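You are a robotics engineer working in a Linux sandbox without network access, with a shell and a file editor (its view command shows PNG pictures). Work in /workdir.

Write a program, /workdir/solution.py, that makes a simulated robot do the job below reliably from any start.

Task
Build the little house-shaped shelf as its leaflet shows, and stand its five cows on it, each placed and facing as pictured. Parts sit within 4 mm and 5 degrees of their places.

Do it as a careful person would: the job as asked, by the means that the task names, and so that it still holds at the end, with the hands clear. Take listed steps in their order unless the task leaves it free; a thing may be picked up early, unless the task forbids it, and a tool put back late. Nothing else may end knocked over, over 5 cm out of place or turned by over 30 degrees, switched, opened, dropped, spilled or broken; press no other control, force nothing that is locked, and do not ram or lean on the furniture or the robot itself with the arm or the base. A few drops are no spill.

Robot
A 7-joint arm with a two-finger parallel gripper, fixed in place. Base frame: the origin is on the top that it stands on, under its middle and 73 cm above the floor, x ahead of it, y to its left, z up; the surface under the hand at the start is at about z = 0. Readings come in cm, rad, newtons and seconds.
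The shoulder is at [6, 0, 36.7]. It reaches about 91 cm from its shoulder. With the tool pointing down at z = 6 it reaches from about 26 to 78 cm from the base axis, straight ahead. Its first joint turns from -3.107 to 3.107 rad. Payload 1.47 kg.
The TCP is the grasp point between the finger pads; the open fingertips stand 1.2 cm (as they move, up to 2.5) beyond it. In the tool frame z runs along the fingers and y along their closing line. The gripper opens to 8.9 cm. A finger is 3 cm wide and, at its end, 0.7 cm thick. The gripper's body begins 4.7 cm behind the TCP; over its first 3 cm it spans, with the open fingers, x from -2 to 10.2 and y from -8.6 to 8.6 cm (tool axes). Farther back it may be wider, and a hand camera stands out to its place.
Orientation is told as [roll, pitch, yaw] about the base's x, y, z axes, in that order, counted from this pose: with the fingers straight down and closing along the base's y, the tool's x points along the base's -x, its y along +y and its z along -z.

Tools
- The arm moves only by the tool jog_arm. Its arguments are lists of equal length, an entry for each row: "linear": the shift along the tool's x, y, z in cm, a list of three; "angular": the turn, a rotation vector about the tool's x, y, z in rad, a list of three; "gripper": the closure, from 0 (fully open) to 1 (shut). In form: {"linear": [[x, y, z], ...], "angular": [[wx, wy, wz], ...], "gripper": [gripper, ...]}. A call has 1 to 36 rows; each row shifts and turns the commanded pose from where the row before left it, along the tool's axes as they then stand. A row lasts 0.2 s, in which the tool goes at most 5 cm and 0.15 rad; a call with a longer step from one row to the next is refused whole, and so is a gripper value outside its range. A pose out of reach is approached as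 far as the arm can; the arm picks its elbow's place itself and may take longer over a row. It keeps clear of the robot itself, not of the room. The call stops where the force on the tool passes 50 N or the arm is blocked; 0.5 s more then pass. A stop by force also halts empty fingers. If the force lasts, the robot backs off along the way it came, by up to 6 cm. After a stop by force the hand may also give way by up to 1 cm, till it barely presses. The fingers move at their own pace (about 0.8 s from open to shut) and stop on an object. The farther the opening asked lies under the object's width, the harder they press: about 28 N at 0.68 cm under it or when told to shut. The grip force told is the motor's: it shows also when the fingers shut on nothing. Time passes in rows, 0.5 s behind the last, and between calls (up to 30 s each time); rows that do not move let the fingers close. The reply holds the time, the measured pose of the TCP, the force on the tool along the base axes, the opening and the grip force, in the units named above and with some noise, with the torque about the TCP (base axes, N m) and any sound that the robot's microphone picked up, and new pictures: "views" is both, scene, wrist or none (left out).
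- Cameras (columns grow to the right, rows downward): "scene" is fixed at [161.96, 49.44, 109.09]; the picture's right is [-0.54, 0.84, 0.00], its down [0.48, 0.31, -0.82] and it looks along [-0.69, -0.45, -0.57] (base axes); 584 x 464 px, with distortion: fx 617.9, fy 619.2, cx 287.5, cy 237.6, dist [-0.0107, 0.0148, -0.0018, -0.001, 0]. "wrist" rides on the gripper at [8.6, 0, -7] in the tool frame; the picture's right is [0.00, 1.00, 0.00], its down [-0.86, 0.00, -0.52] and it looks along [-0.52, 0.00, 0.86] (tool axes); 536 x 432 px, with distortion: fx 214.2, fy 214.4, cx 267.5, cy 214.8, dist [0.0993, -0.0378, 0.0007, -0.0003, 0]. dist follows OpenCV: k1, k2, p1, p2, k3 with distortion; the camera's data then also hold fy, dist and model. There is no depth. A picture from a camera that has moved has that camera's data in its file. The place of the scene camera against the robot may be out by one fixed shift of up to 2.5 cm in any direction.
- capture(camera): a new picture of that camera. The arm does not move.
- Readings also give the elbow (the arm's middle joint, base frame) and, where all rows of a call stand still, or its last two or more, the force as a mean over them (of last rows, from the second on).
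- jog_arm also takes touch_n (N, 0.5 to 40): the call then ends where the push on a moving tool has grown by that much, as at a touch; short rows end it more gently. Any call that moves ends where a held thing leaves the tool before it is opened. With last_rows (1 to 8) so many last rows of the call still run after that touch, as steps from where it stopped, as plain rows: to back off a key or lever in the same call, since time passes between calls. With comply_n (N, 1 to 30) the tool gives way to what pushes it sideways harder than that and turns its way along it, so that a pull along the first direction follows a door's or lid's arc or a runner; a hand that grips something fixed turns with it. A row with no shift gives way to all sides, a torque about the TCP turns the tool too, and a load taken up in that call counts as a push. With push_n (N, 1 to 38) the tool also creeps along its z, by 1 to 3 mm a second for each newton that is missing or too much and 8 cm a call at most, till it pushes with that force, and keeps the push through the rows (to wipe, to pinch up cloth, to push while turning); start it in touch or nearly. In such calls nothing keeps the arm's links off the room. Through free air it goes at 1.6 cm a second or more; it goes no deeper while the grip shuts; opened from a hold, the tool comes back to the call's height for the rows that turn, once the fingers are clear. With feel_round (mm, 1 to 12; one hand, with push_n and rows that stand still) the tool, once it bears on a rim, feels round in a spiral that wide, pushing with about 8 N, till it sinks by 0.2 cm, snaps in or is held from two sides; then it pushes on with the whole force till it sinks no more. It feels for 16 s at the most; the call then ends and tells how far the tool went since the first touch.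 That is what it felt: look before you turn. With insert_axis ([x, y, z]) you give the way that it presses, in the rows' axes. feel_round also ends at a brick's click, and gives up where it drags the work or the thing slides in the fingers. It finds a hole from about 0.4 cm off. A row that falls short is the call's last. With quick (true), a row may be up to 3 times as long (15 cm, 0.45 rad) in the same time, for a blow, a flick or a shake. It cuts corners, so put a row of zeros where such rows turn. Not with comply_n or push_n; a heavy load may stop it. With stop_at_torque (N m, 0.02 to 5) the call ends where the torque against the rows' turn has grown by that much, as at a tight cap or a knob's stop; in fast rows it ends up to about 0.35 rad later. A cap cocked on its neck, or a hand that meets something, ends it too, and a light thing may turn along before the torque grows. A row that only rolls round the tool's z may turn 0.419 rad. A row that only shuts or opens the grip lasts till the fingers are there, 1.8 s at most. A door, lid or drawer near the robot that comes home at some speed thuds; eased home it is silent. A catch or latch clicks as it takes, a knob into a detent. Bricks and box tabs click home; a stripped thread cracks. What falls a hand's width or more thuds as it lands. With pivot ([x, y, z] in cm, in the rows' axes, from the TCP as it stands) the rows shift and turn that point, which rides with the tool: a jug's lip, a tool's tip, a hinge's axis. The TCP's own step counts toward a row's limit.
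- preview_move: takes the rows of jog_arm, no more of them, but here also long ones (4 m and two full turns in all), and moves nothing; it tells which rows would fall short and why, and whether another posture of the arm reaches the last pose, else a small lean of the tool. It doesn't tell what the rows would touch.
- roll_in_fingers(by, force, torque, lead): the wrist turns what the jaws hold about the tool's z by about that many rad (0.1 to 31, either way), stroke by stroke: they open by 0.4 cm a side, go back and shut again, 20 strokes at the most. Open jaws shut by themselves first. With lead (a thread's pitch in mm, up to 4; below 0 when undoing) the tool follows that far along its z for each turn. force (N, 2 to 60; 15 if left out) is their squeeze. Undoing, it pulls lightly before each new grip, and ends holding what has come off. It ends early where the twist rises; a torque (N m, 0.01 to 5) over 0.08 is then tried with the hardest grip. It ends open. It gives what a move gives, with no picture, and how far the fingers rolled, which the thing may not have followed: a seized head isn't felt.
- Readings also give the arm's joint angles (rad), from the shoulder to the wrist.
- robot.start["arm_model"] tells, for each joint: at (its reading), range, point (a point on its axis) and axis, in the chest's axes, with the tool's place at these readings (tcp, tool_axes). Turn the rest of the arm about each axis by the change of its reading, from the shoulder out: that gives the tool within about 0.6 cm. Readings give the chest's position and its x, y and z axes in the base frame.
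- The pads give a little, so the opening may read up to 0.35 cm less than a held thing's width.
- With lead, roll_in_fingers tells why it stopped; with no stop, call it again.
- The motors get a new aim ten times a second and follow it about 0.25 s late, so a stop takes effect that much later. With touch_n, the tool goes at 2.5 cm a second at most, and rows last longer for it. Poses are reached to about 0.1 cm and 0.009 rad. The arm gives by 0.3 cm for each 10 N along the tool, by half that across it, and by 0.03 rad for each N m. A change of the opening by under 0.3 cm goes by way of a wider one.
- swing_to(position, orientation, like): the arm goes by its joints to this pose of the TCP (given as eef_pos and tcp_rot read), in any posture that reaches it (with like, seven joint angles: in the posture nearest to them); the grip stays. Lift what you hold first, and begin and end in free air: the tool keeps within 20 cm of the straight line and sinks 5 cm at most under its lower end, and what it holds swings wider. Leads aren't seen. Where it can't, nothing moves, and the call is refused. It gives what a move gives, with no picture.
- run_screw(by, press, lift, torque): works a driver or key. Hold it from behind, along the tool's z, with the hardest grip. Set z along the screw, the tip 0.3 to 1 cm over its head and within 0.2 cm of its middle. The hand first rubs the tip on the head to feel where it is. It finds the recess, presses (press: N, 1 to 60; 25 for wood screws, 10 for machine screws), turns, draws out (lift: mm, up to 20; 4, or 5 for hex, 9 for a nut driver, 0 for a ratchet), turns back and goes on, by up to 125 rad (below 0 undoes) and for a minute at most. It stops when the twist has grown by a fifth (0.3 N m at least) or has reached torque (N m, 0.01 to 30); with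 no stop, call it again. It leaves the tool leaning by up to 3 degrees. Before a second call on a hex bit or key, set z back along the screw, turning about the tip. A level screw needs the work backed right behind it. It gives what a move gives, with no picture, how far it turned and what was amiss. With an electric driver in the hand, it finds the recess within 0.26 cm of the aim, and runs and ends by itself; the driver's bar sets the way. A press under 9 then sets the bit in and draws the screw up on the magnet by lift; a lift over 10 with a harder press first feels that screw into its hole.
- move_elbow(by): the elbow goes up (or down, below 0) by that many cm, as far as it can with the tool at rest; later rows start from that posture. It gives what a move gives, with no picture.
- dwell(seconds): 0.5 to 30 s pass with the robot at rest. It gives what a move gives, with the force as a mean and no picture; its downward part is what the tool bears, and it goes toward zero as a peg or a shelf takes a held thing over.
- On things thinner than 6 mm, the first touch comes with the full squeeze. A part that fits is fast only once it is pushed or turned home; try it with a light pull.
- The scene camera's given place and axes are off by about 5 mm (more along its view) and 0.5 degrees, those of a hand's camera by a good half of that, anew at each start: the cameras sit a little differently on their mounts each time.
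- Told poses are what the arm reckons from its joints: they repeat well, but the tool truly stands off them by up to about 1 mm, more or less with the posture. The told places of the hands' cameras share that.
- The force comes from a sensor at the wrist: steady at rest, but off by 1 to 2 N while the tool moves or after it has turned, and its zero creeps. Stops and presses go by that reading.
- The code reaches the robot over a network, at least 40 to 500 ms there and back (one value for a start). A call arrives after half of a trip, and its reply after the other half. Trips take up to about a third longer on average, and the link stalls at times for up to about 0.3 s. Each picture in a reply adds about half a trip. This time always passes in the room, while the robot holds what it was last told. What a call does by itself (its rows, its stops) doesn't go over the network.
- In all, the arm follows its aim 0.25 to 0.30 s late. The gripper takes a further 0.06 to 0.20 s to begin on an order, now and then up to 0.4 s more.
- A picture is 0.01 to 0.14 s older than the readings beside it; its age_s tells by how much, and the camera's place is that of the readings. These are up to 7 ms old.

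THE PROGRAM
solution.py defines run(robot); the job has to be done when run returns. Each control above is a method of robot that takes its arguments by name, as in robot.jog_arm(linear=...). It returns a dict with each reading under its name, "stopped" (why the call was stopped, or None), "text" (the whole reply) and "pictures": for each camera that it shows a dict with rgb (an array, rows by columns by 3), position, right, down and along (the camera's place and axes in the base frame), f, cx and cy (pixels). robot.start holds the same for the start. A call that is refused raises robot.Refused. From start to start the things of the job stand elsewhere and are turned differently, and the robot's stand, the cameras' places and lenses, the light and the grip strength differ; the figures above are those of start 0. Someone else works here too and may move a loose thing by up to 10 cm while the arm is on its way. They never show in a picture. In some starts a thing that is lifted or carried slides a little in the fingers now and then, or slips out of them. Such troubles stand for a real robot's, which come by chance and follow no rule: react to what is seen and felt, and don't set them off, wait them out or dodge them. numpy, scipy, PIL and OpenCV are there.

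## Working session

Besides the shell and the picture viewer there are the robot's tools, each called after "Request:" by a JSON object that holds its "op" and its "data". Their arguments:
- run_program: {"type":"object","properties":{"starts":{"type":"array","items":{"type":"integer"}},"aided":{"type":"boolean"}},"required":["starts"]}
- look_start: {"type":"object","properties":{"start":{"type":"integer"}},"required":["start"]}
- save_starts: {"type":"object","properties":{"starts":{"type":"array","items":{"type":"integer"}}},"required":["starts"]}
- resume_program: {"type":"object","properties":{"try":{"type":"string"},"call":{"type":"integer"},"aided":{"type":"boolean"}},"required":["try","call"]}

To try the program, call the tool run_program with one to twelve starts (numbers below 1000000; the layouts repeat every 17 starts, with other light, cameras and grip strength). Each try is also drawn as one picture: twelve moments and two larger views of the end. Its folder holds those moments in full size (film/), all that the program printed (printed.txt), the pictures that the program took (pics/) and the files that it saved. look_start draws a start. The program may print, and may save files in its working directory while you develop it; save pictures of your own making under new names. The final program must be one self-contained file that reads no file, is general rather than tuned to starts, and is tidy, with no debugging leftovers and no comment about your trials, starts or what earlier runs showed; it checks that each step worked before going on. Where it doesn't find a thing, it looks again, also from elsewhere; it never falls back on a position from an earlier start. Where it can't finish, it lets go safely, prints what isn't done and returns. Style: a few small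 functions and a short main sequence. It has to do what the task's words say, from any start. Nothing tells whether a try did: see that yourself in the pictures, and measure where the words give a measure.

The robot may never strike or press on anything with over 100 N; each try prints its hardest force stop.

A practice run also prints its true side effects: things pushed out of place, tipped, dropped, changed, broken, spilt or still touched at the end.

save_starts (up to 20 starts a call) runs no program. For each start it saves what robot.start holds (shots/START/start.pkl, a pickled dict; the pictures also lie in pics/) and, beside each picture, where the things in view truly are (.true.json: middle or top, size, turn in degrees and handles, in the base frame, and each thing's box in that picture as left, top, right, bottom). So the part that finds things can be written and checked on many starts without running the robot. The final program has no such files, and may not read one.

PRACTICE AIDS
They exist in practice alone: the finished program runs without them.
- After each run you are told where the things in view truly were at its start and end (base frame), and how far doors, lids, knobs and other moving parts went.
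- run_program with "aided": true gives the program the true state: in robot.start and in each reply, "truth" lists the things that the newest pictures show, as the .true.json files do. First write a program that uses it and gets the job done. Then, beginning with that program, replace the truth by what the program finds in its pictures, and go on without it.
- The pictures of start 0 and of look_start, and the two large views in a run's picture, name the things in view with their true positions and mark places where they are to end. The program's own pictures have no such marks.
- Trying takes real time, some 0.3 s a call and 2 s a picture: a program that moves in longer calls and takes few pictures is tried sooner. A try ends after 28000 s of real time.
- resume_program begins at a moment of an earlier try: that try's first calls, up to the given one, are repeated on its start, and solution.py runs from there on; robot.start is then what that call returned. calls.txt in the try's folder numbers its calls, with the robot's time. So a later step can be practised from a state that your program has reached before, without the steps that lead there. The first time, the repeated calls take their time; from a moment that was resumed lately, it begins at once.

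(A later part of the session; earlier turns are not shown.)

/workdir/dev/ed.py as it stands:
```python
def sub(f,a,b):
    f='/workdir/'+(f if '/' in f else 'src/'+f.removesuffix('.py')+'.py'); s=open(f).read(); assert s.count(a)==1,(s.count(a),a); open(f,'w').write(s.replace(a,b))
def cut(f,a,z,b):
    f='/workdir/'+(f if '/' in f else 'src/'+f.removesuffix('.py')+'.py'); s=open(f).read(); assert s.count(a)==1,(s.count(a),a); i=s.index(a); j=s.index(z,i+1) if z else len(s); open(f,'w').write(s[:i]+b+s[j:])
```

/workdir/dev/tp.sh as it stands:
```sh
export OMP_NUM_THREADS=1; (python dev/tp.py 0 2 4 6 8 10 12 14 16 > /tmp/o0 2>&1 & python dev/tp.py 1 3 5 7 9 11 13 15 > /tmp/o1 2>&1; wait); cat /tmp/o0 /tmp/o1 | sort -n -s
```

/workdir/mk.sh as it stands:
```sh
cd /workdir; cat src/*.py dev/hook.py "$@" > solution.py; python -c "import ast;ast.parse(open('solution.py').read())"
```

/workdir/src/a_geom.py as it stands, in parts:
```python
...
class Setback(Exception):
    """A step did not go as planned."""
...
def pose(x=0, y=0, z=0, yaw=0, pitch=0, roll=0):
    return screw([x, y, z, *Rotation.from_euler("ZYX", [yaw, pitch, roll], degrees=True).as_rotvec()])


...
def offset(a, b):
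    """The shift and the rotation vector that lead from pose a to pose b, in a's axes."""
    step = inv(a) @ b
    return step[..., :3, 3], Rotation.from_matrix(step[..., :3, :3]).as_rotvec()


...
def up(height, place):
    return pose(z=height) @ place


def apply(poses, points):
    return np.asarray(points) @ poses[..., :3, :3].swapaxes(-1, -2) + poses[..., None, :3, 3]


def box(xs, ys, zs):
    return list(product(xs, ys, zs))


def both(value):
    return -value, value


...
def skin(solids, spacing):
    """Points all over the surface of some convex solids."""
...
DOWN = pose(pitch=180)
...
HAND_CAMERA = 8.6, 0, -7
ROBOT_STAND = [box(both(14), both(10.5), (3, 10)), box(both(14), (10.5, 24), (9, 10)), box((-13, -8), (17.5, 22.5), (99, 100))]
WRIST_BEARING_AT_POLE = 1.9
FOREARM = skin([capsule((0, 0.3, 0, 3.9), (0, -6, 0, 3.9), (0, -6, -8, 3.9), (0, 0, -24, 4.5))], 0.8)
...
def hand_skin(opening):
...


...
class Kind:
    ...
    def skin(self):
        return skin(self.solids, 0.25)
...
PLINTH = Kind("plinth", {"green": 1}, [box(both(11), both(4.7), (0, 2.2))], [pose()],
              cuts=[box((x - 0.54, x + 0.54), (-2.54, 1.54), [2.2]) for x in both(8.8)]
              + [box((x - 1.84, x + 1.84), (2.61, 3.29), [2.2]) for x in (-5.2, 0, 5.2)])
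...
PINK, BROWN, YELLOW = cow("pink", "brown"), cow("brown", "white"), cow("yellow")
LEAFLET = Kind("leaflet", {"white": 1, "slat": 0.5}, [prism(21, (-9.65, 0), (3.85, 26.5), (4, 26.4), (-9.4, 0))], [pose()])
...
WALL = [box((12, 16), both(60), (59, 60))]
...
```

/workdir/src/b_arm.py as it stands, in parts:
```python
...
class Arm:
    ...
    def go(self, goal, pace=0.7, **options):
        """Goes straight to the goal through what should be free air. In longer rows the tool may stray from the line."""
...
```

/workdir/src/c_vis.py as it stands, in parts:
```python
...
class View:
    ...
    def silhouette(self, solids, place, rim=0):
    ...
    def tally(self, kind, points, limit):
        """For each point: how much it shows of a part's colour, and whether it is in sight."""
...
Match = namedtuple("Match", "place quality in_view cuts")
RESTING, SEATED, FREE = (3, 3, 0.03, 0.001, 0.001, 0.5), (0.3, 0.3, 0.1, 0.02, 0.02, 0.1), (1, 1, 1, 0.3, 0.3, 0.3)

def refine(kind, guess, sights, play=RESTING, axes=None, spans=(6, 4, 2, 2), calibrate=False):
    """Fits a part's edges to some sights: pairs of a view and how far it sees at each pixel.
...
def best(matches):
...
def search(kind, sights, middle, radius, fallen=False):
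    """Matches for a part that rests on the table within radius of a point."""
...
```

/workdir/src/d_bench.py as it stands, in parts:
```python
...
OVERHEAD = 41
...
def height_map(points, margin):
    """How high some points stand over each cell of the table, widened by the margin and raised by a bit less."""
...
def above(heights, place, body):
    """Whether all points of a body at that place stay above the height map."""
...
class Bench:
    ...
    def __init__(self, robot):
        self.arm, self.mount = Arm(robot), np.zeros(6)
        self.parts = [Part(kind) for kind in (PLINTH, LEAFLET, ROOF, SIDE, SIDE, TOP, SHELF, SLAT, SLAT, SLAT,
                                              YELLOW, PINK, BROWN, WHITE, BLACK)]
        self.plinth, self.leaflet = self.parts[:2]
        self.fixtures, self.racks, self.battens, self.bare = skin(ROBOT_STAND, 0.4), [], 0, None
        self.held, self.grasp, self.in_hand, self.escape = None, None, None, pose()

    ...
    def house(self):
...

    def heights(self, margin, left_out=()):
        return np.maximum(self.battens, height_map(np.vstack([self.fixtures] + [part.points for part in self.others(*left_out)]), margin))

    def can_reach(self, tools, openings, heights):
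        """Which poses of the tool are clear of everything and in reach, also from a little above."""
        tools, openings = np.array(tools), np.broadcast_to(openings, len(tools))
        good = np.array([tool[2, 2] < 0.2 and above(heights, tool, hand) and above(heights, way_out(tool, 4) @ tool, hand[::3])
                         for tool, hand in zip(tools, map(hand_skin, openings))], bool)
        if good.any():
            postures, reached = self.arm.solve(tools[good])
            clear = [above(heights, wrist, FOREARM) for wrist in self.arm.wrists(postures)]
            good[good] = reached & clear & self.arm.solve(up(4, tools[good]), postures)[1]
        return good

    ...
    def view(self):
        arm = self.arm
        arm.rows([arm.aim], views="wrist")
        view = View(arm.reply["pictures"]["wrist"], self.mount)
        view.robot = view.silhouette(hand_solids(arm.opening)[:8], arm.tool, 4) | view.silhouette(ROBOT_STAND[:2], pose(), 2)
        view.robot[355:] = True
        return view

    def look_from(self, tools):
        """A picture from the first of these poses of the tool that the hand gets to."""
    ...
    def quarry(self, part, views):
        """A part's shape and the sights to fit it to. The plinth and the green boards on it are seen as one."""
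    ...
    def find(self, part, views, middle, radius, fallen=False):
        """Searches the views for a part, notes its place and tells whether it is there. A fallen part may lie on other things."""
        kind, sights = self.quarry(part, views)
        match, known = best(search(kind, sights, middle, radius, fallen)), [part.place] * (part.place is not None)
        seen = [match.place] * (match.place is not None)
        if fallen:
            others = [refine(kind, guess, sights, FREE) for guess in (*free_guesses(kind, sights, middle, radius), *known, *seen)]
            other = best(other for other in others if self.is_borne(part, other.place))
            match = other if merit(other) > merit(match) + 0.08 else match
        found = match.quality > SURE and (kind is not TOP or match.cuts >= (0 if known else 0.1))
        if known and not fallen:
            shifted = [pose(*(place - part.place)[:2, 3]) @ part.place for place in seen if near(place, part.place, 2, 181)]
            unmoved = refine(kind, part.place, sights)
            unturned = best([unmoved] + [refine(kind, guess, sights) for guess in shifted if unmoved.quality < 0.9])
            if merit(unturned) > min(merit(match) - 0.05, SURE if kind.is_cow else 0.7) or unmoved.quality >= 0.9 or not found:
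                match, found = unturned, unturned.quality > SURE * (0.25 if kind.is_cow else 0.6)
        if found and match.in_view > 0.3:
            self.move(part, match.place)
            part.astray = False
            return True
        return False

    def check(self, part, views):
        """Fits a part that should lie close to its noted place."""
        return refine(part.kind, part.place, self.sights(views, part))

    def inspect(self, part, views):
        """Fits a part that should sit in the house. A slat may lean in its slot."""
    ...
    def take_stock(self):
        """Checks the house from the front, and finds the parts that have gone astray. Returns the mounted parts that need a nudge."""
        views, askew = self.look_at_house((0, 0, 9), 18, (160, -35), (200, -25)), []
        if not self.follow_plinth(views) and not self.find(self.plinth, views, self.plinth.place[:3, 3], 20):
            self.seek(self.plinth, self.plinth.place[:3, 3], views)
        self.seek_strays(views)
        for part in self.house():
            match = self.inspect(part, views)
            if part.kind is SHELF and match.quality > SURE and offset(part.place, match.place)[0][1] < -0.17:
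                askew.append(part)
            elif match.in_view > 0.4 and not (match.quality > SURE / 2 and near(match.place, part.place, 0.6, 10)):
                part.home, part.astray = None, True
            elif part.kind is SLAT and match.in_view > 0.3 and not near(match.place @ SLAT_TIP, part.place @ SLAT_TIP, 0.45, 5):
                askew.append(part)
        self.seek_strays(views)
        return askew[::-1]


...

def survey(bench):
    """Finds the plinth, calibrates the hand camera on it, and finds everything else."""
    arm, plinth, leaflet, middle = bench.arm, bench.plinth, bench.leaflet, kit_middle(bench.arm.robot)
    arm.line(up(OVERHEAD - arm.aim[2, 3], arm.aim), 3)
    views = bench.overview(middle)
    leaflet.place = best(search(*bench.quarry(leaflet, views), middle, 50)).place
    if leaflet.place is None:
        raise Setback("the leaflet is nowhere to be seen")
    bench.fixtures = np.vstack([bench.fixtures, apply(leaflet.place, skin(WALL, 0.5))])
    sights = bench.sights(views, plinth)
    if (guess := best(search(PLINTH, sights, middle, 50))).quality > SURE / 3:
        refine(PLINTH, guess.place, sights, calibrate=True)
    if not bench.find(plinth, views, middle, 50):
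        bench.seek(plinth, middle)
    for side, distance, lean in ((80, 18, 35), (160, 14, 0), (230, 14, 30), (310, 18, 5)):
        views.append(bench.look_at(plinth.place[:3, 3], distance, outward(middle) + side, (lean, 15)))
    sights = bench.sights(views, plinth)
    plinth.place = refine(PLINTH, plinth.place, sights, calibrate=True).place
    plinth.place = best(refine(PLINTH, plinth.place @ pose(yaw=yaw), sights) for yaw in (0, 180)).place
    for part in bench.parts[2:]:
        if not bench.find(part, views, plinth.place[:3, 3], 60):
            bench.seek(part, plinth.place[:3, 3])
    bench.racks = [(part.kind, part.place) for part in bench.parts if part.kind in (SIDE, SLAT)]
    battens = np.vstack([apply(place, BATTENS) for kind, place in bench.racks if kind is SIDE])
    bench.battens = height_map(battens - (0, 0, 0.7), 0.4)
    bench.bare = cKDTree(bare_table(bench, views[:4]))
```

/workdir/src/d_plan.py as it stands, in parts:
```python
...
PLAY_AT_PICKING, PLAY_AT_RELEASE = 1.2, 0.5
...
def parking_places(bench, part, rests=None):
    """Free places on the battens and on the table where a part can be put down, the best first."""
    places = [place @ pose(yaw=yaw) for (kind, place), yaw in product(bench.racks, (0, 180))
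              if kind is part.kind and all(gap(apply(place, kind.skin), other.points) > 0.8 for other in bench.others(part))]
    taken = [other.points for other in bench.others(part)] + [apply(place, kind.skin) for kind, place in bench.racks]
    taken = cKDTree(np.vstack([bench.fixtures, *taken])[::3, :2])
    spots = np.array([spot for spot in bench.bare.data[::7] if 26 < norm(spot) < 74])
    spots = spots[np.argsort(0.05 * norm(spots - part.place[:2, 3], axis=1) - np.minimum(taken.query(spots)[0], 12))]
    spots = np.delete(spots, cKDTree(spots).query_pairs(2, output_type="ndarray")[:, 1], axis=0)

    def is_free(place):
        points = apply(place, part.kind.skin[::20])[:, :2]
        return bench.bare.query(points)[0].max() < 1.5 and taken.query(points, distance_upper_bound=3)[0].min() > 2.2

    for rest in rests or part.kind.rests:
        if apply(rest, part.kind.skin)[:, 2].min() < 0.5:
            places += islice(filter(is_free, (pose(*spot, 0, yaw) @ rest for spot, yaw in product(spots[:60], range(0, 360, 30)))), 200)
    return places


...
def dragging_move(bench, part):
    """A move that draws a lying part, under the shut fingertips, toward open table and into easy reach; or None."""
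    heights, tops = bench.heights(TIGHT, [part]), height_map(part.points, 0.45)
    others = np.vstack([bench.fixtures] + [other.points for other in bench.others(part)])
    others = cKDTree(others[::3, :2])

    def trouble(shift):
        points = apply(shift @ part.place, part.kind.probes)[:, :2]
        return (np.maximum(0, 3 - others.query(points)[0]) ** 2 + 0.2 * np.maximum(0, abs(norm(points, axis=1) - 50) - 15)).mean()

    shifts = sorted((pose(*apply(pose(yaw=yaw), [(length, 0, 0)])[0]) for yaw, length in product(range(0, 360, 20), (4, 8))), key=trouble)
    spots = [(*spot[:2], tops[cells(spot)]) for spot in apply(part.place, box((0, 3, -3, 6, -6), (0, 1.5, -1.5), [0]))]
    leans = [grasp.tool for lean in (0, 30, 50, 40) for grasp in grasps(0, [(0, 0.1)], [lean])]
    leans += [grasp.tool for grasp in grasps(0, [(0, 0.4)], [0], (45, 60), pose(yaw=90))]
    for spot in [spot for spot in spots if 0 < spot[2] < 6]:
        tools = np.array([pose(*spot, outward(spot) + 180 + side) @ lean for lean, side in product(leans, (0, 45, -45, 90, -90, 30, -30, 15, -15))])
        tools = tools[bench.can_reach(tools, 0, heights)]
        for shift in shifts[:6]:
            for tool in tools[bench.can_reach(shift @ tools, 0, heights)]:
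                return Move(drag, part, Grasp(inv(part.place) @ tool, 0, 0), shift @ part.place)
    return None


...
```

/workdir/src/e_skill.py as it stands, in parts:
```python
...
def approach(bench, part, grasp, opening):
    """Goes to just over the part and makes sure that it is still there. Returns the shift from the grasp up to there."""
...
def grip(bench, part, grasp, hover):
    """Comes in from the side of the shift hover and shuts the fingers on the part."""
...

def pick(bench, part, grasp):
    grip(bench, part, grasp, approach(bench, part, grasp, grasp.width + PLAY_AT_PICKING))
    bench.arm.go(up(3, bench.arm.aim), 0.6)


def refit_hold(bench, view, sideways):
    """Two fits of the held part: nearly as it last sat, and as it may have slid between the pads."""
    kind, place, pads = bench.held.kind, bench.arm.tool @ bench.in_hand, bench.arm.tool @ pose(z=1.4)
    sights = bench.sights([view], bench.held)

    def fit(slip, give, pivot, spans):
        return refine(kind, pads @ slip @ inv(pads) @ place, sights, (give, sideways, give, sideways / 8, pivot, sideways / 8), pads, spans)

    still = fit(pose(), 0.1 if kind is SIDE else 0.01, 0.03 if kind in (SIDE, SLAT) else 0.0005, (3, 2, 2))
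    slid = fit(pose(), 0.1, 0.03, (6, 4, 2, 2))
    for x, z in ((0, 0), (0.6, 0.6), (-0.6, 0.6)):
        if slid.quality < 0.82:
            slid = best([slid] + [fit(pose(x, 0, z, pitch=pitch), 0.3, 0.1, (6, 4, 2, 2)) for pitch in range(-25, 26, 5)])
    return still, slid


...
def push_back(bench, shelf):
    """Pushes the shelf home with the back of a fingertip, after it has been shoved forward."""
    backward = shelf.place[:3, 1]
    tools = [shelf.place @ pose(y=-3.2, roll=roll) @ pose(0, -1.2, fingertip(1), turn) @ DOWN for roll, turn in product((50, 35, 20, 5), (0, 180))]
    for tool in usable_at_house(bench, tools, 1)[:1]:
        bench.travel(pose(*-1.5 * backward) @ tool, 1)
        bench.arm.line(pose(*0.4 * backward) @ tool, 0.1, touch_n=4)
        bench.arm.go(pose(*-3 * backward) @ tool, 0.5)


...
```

View /workdir/v/a.png

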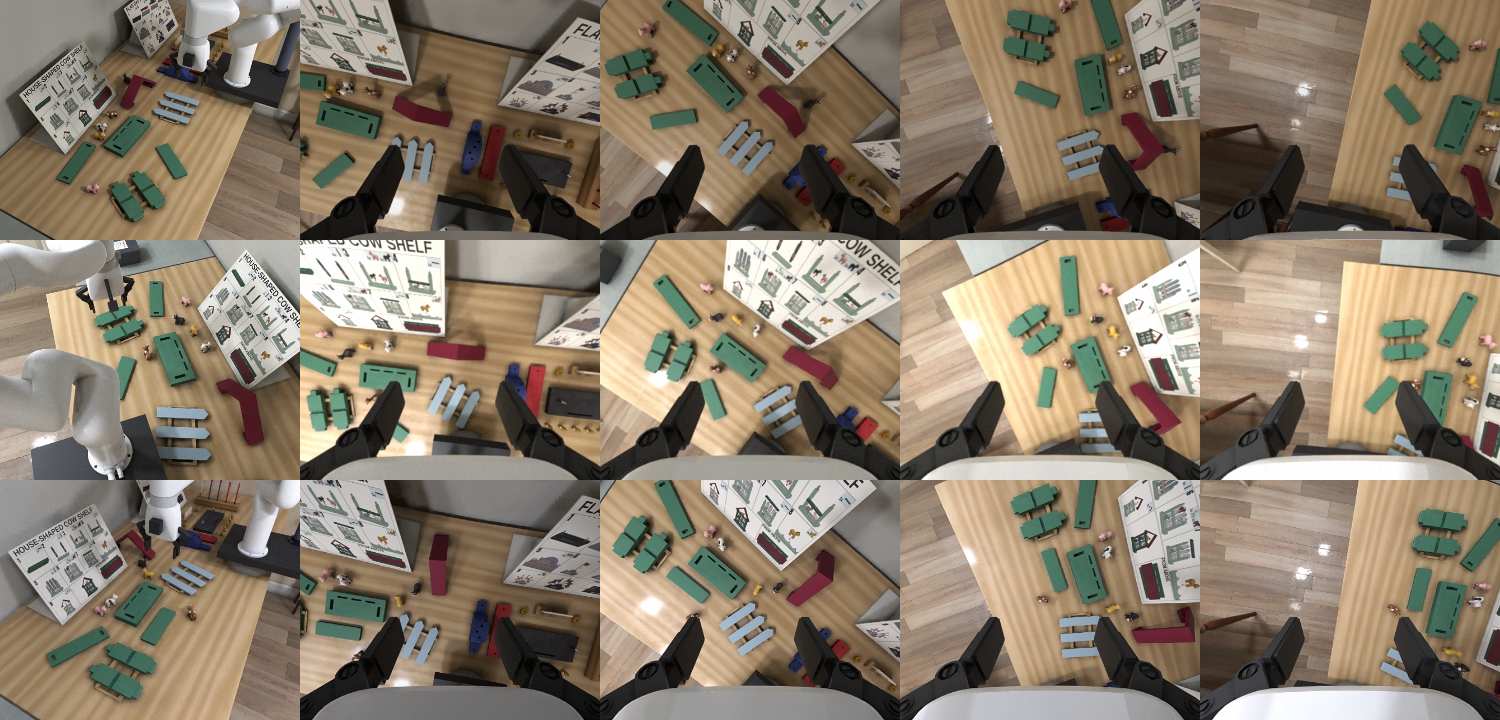

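```bash
cd /workdir; cat > dev/p.py <<'EOF'
from ed import *
# stand
cut('a_geom','ROBOT_STAND = ','WRIST_BEARING','''ROBOT_PLATE = [box(both(14), (-12.7, 21.5), (6.5, 10))]
ROBOT_POLE = [box((-13, -8), (17.5, 22.5), (99, 100))]
''')
sub('d_bench','self.fixtures, self.racks, self.battens, self.bare = skin(ROBOT_STAND, 0.4), [], 0, None','self.fixtures, self.racks, self.battens, self.bare = skin(ROBOT_PLATE + ROBOT_POLE, 0.4), [], 0, None')
sub('d_bench','view.silhouette(ROBOT_STAND[:2], pose(), 2)','view.silhouette(ROBOT_PLATE, pose(), 6)')
sub('d_plan','''              if kind is part.kind and all(gap(apply(place, kind.skin), other.points) > 0.8 for other in bench.others(part))]
    taken = [other.points for other in bench.others(part)] + [apply(place, kind.skin) for kind, place in bench.racks]
    taken = cKDTree(np.vstack([bench.fixtures, *taken])[::3, :2])
''','''              if kind is part.kind and gap(apply(place, kind.skin), things) > 0.8]
    taken = cKDTree(np.vstack([things] + [apply(place, kind.skin) for kind, place in bench.racks])[::3, :2])
''')
sub('d_plan','''    places = [place @ pose(yaw=yaw) for (kind, place), yaw in product(bench.racks''','''    things = bench.things([part])
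    places = [place @ pose(yaw=yaw) for (kind, place), yaw in product(bench.racks''')
sub('d_plan','''    others = np.vstack([bench.fixtures] + [other.points for other in bench.others(part)])
    others = cKDTree(others[::3, :2])
''','''    others = cKDTree(bench.things([part])[::3, :2])
''')
cut('d_bench','    def heights(self','    def can_reach','''    def things(self, left_out):
        """Points all over the fixtures and the parts."""
        return np.vstack([self.fixtures] + [part.points for part in self.others(*left_out)])

    def heights(self, margin, left_out=()):
        return np.maximum(self.battens, height_map(self.things(left_out), margin))

''')
cut('e_skill','def pick(','def refit_hold','''def pick(bench, part, grasp):
    """Takes a part and lifts it a little. If it reaches under the robot's plate, draws it out from there."""
    arm = bench.arm
    grip(bench, part, grasp, approach(bench, part, grasp, grasp.width + PLAY_AT_PICKING))
    arm.go(up(3, arm.aim), 0.6)
    if gap(part.points, bench.fixtures) < 1:
        heights, body = bench.heights(1), np.vstack([hand_skin(arm.opening), apply(bench.in_hand, part.kind.skin)])
        tools = (level_shift(length, yaw) @ arm.aim for length, yaw in product(range(15), range(0, 360, 30)))
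        arm.go(next((tool for tool in tools if above(heights, tool, body)), arm.aim), 0.5)


''')
sub('a_geom','def apply(','''def level_shift(length, yaw):
    return pose(*length * pose(yaw=yaw)[:2, 0])


def apply(''')
sub('d_plan','(pose(*apply(pose(yaw=yaw), [(length, 0, 0)])[0]) for','(level_shift(length, yaw) for')
# check with a tight prior and two spans
sub('d_bench','''        return refine(part.kind, part.place, self.sights(views, part))
''','''        kind, sights = self.quarry(part, views)
        return best(refine(kind, part.place, sights, UNMOVED, spans=spans) for spans in ((3, 2, 2), (6, 4, 2, 2)))
''')
sub('c_vis','RESTING, SEATED, FREE = (3, 3, 0.03, 0.001, 0.001, 0.5), (0.3, 0.3, 0.1, 0.02, 0.02, 0.1), (1, 1, 1, 0.3, 0.3, 0.3)',
'RESTING, UNMOVED = (3, 3, 0.03, 0.001, 0.001, 0.5), (0.4, 0.4, 0.03, 0.001, 0.001, 0.15)\nSEATED, FREE = (0.3, 0.3, 0.1, 0.02, 0.02, 0.1), (1, 1, 1, 0.3, 0.3, 0.3)')
sub('d_bench','unmoved = refine(kind, part.place, sights)','unmoved = self.check(part, views)')
sub('d_bench','for guess in shifted if unmoved.quality < 0.9','for guess in known + shifted if unmoved.quality < 0.9')
# shelf
sub('e_skill','pose(*0.4 * backward)','pose(*0.28 * backward)')
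sub('d_bench','offset(part.place, match.place)[0][1] < -0.17:','offset(part.place, match.place)[0][1] < (-0.33 if laden else -0.2):')
sub('d_bench','''        for part in self.house():
            match = self.inspect(part, views)''','''        laden = any(part.kind is BROWN for part in self.house())
        for part in self.house():
            match = self.inspect(part, views)''')
# leaflet
sub('d_bench','''    leaflet.place = best(search(*bench.quarry(leaflet, views), middle, 50)).place
    if leaflet.place is None:
        raise Setback("the leaflet is nowhere to be seen")
    bench.fixtures = np.vstack([bench.fixtures, apply(leaflet.place, skin(WALL, 0.5))])
''','''    find_leaflet(bench, views, middle)
''')
sub('d_bench','def survey(','''def find_leaflet(bench, views, middle):
    """Finds the white sheet with green print, and with it the wall behind. A second look shows it whole."""
    leaflet = bench.leaflet

    def is_printed(match):
        green, seen = sum(view.tally(PLINTH, apply(match.place, LEAFLET.skin[::20]), limit).sum(axis=1) for view, limit in sights)
        return green > 0.015 * seen

    for last in (False, True):
        sights = bench.sights(views, leaflet)
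        matches = search(LEAFLET, sights, middle, 50)
        leaflet.place = best(list(filter(is_printed, matches)) or matches).place
        if leaflet.place is None:
            raise Setback("the leaflet is nowhere to be seen")
        if not last:
            views = [*views, bench.look_from([leaflet.place @ pose(-gap, side, OVERHEAD, 180, 40) @ DOWN
                                              for side, gap in product((0, 10, -10), (27, 35, 20))])]
    bench.fixtures = np.vstack([bench.fixtures, apply(leaflet.place, skin(WALL, 0.5))])


def survey(''')
sub('d_bench','arm, plinth, leaflet, middle = bench.arm, bench.plinth, bench.leaflet, kit_middle','arm, plinth, middle = bench.arm, bench.plinth, kit_middle')
EOF
cd dev && python p.py && cd .. && cat > /tmp/only.py <<'EOF'
def build(b): pass
def leave_safely(b): b.view()
EOF
sh mk.sh /tmp/only.py; sh dev/tp.sh | cut -c1-250
```

```text
0 14 sid:3 sid:6 bla:4 pin:4 she:1 sla:0 sla:15P:0 sla:24P:0 bro:0P:5 whi:4 top:DRAGP:5 yel:13P:0 roo:0
1 9 sid:2 sid:0 bla:4 pin:4 she:1 sla:0 sla:0 sla:0 bro:19P:5 whi:2P:4 top:8 yel:0 roo:0
2 8 sid:2 sid:0 bla:0P:4 pin:4 she:1 sla:1 sla:15P:0 sla:1 bro:1P:5 whi:4 top:2 yel:0 roo:0
3 8 sid:16P:0 sid:26P:0 bla:4 pin:145P:4 she:1 sla:0 sla:0 sla:0 bro:10P:5 whi:12P:4 top:8 yel:0 roo:0
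4 11 sid:37P:3 sid:DRAGP:16P:0 bla:4 pin:4 she:1 sla:0 sla:0 sla:0 bro:5 whi:2P:4 top:8 yel:0 roo:0
5 8 sid:21P:3 sid:16P:0 bla:4 pin:4 she:1 sla:0 sla:0 sla:1 bro:5 whi:13P:4 top:2 yel:0 roo:0
6 7 sid:2 sid:0 bla:208P:4 pin:0P:4 she:1 sla:0 sla:0 sla:0 bro:roo0P:5 whi:4 top:8 yel:0 roo:0
7 11 sid:2 sid:0 bla:4 pin:4 she:1 sla:1 sla:15P:1 sla:14P:1 bro:roo0P:35P:5 whi:0P:4 top:0 yel:13P:0 roo:0
8 10 sid:3 sid:16P:0 bla:4 pin:4 she:1 sla:0 sla:15P:0 sla:14P:0 bro:1P:5 whi:4 top:5 yel:1 roo:0
9 10 sid:0 sid:0 bla:0P:4 pin:0P:4 she:1 sla:1 sla:24P:1 sla:23P:1 bro:0P:5 whi:4 top:0 yel:0 roo:3
10 6 sid:0 sid:16P:0 bla:0P:4 pin:4 she:1 sla:0 sla:0 sla:1 bro:5 whi:4 top:0 yel:0 roo:0
11 7 sid:1 sid:0 bla:4 pin:4 she:1 sla:1 sla:24P:1 sla:14P:1 bro:0P:5 whi:4 top:0 yel:0 roo:2
12 13 sid:16P:0 sid:DRAGP:16P:0 bla:4 pin:0P:4 she:1 sla:2 sla:0 sla:0 bro:5 whi:0P:4 top:68P:2 yel:4 roo:0
13 5 sid:0 sid:0 bla:4 pin:4 she:1 sla:0 sla:0 sla:1 bro:5 whi:4 top:2 yel:0 roo:1
14 8 sid:0 sid:3P:6 bla:0P:4 pin:4 she:1 sla:0 sla:1 sla:15P:1 bro:8 whi:0P:4 top:8 yel:0 roo:0
15 17 sid:0 sid:99P:2P:0 bla:4 pin:DRAGP:4 she:1 sla:roo0P:3 sla:0 sla:2 bro:5 whi:0P:4 top:18P:0 yel:0 roo:0
16 8 sid:16P:0 sid:16P:0 bla:4 pin:4 she:1 sla:0 sla:1 sla:15P:0 bro:5 whi:13P:4 top:8 yel:0 roo:0
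```

```bash
cd /workdir && cat mk.sh && cat /tmp/only.py && wc -l src/*.py && ls runs | tail -5
```

```text
cd /workdir; cat src/*.py dev/hook.py "$@" > solution.py; python -c "import ast;ast.parse(open('solution.py').read())"
def build(b): pass
def leave_safely(b): b.view()
  290 src/a_geom.py
  116 src/b_arm.py
  231 src/c_vis.py
  350 src/d_bench.py
  190 src/d_plan.py
  382 src/e_skill.py
 1559 total
023_start117
023_start84
023_start95
023_start97
023_start98
```

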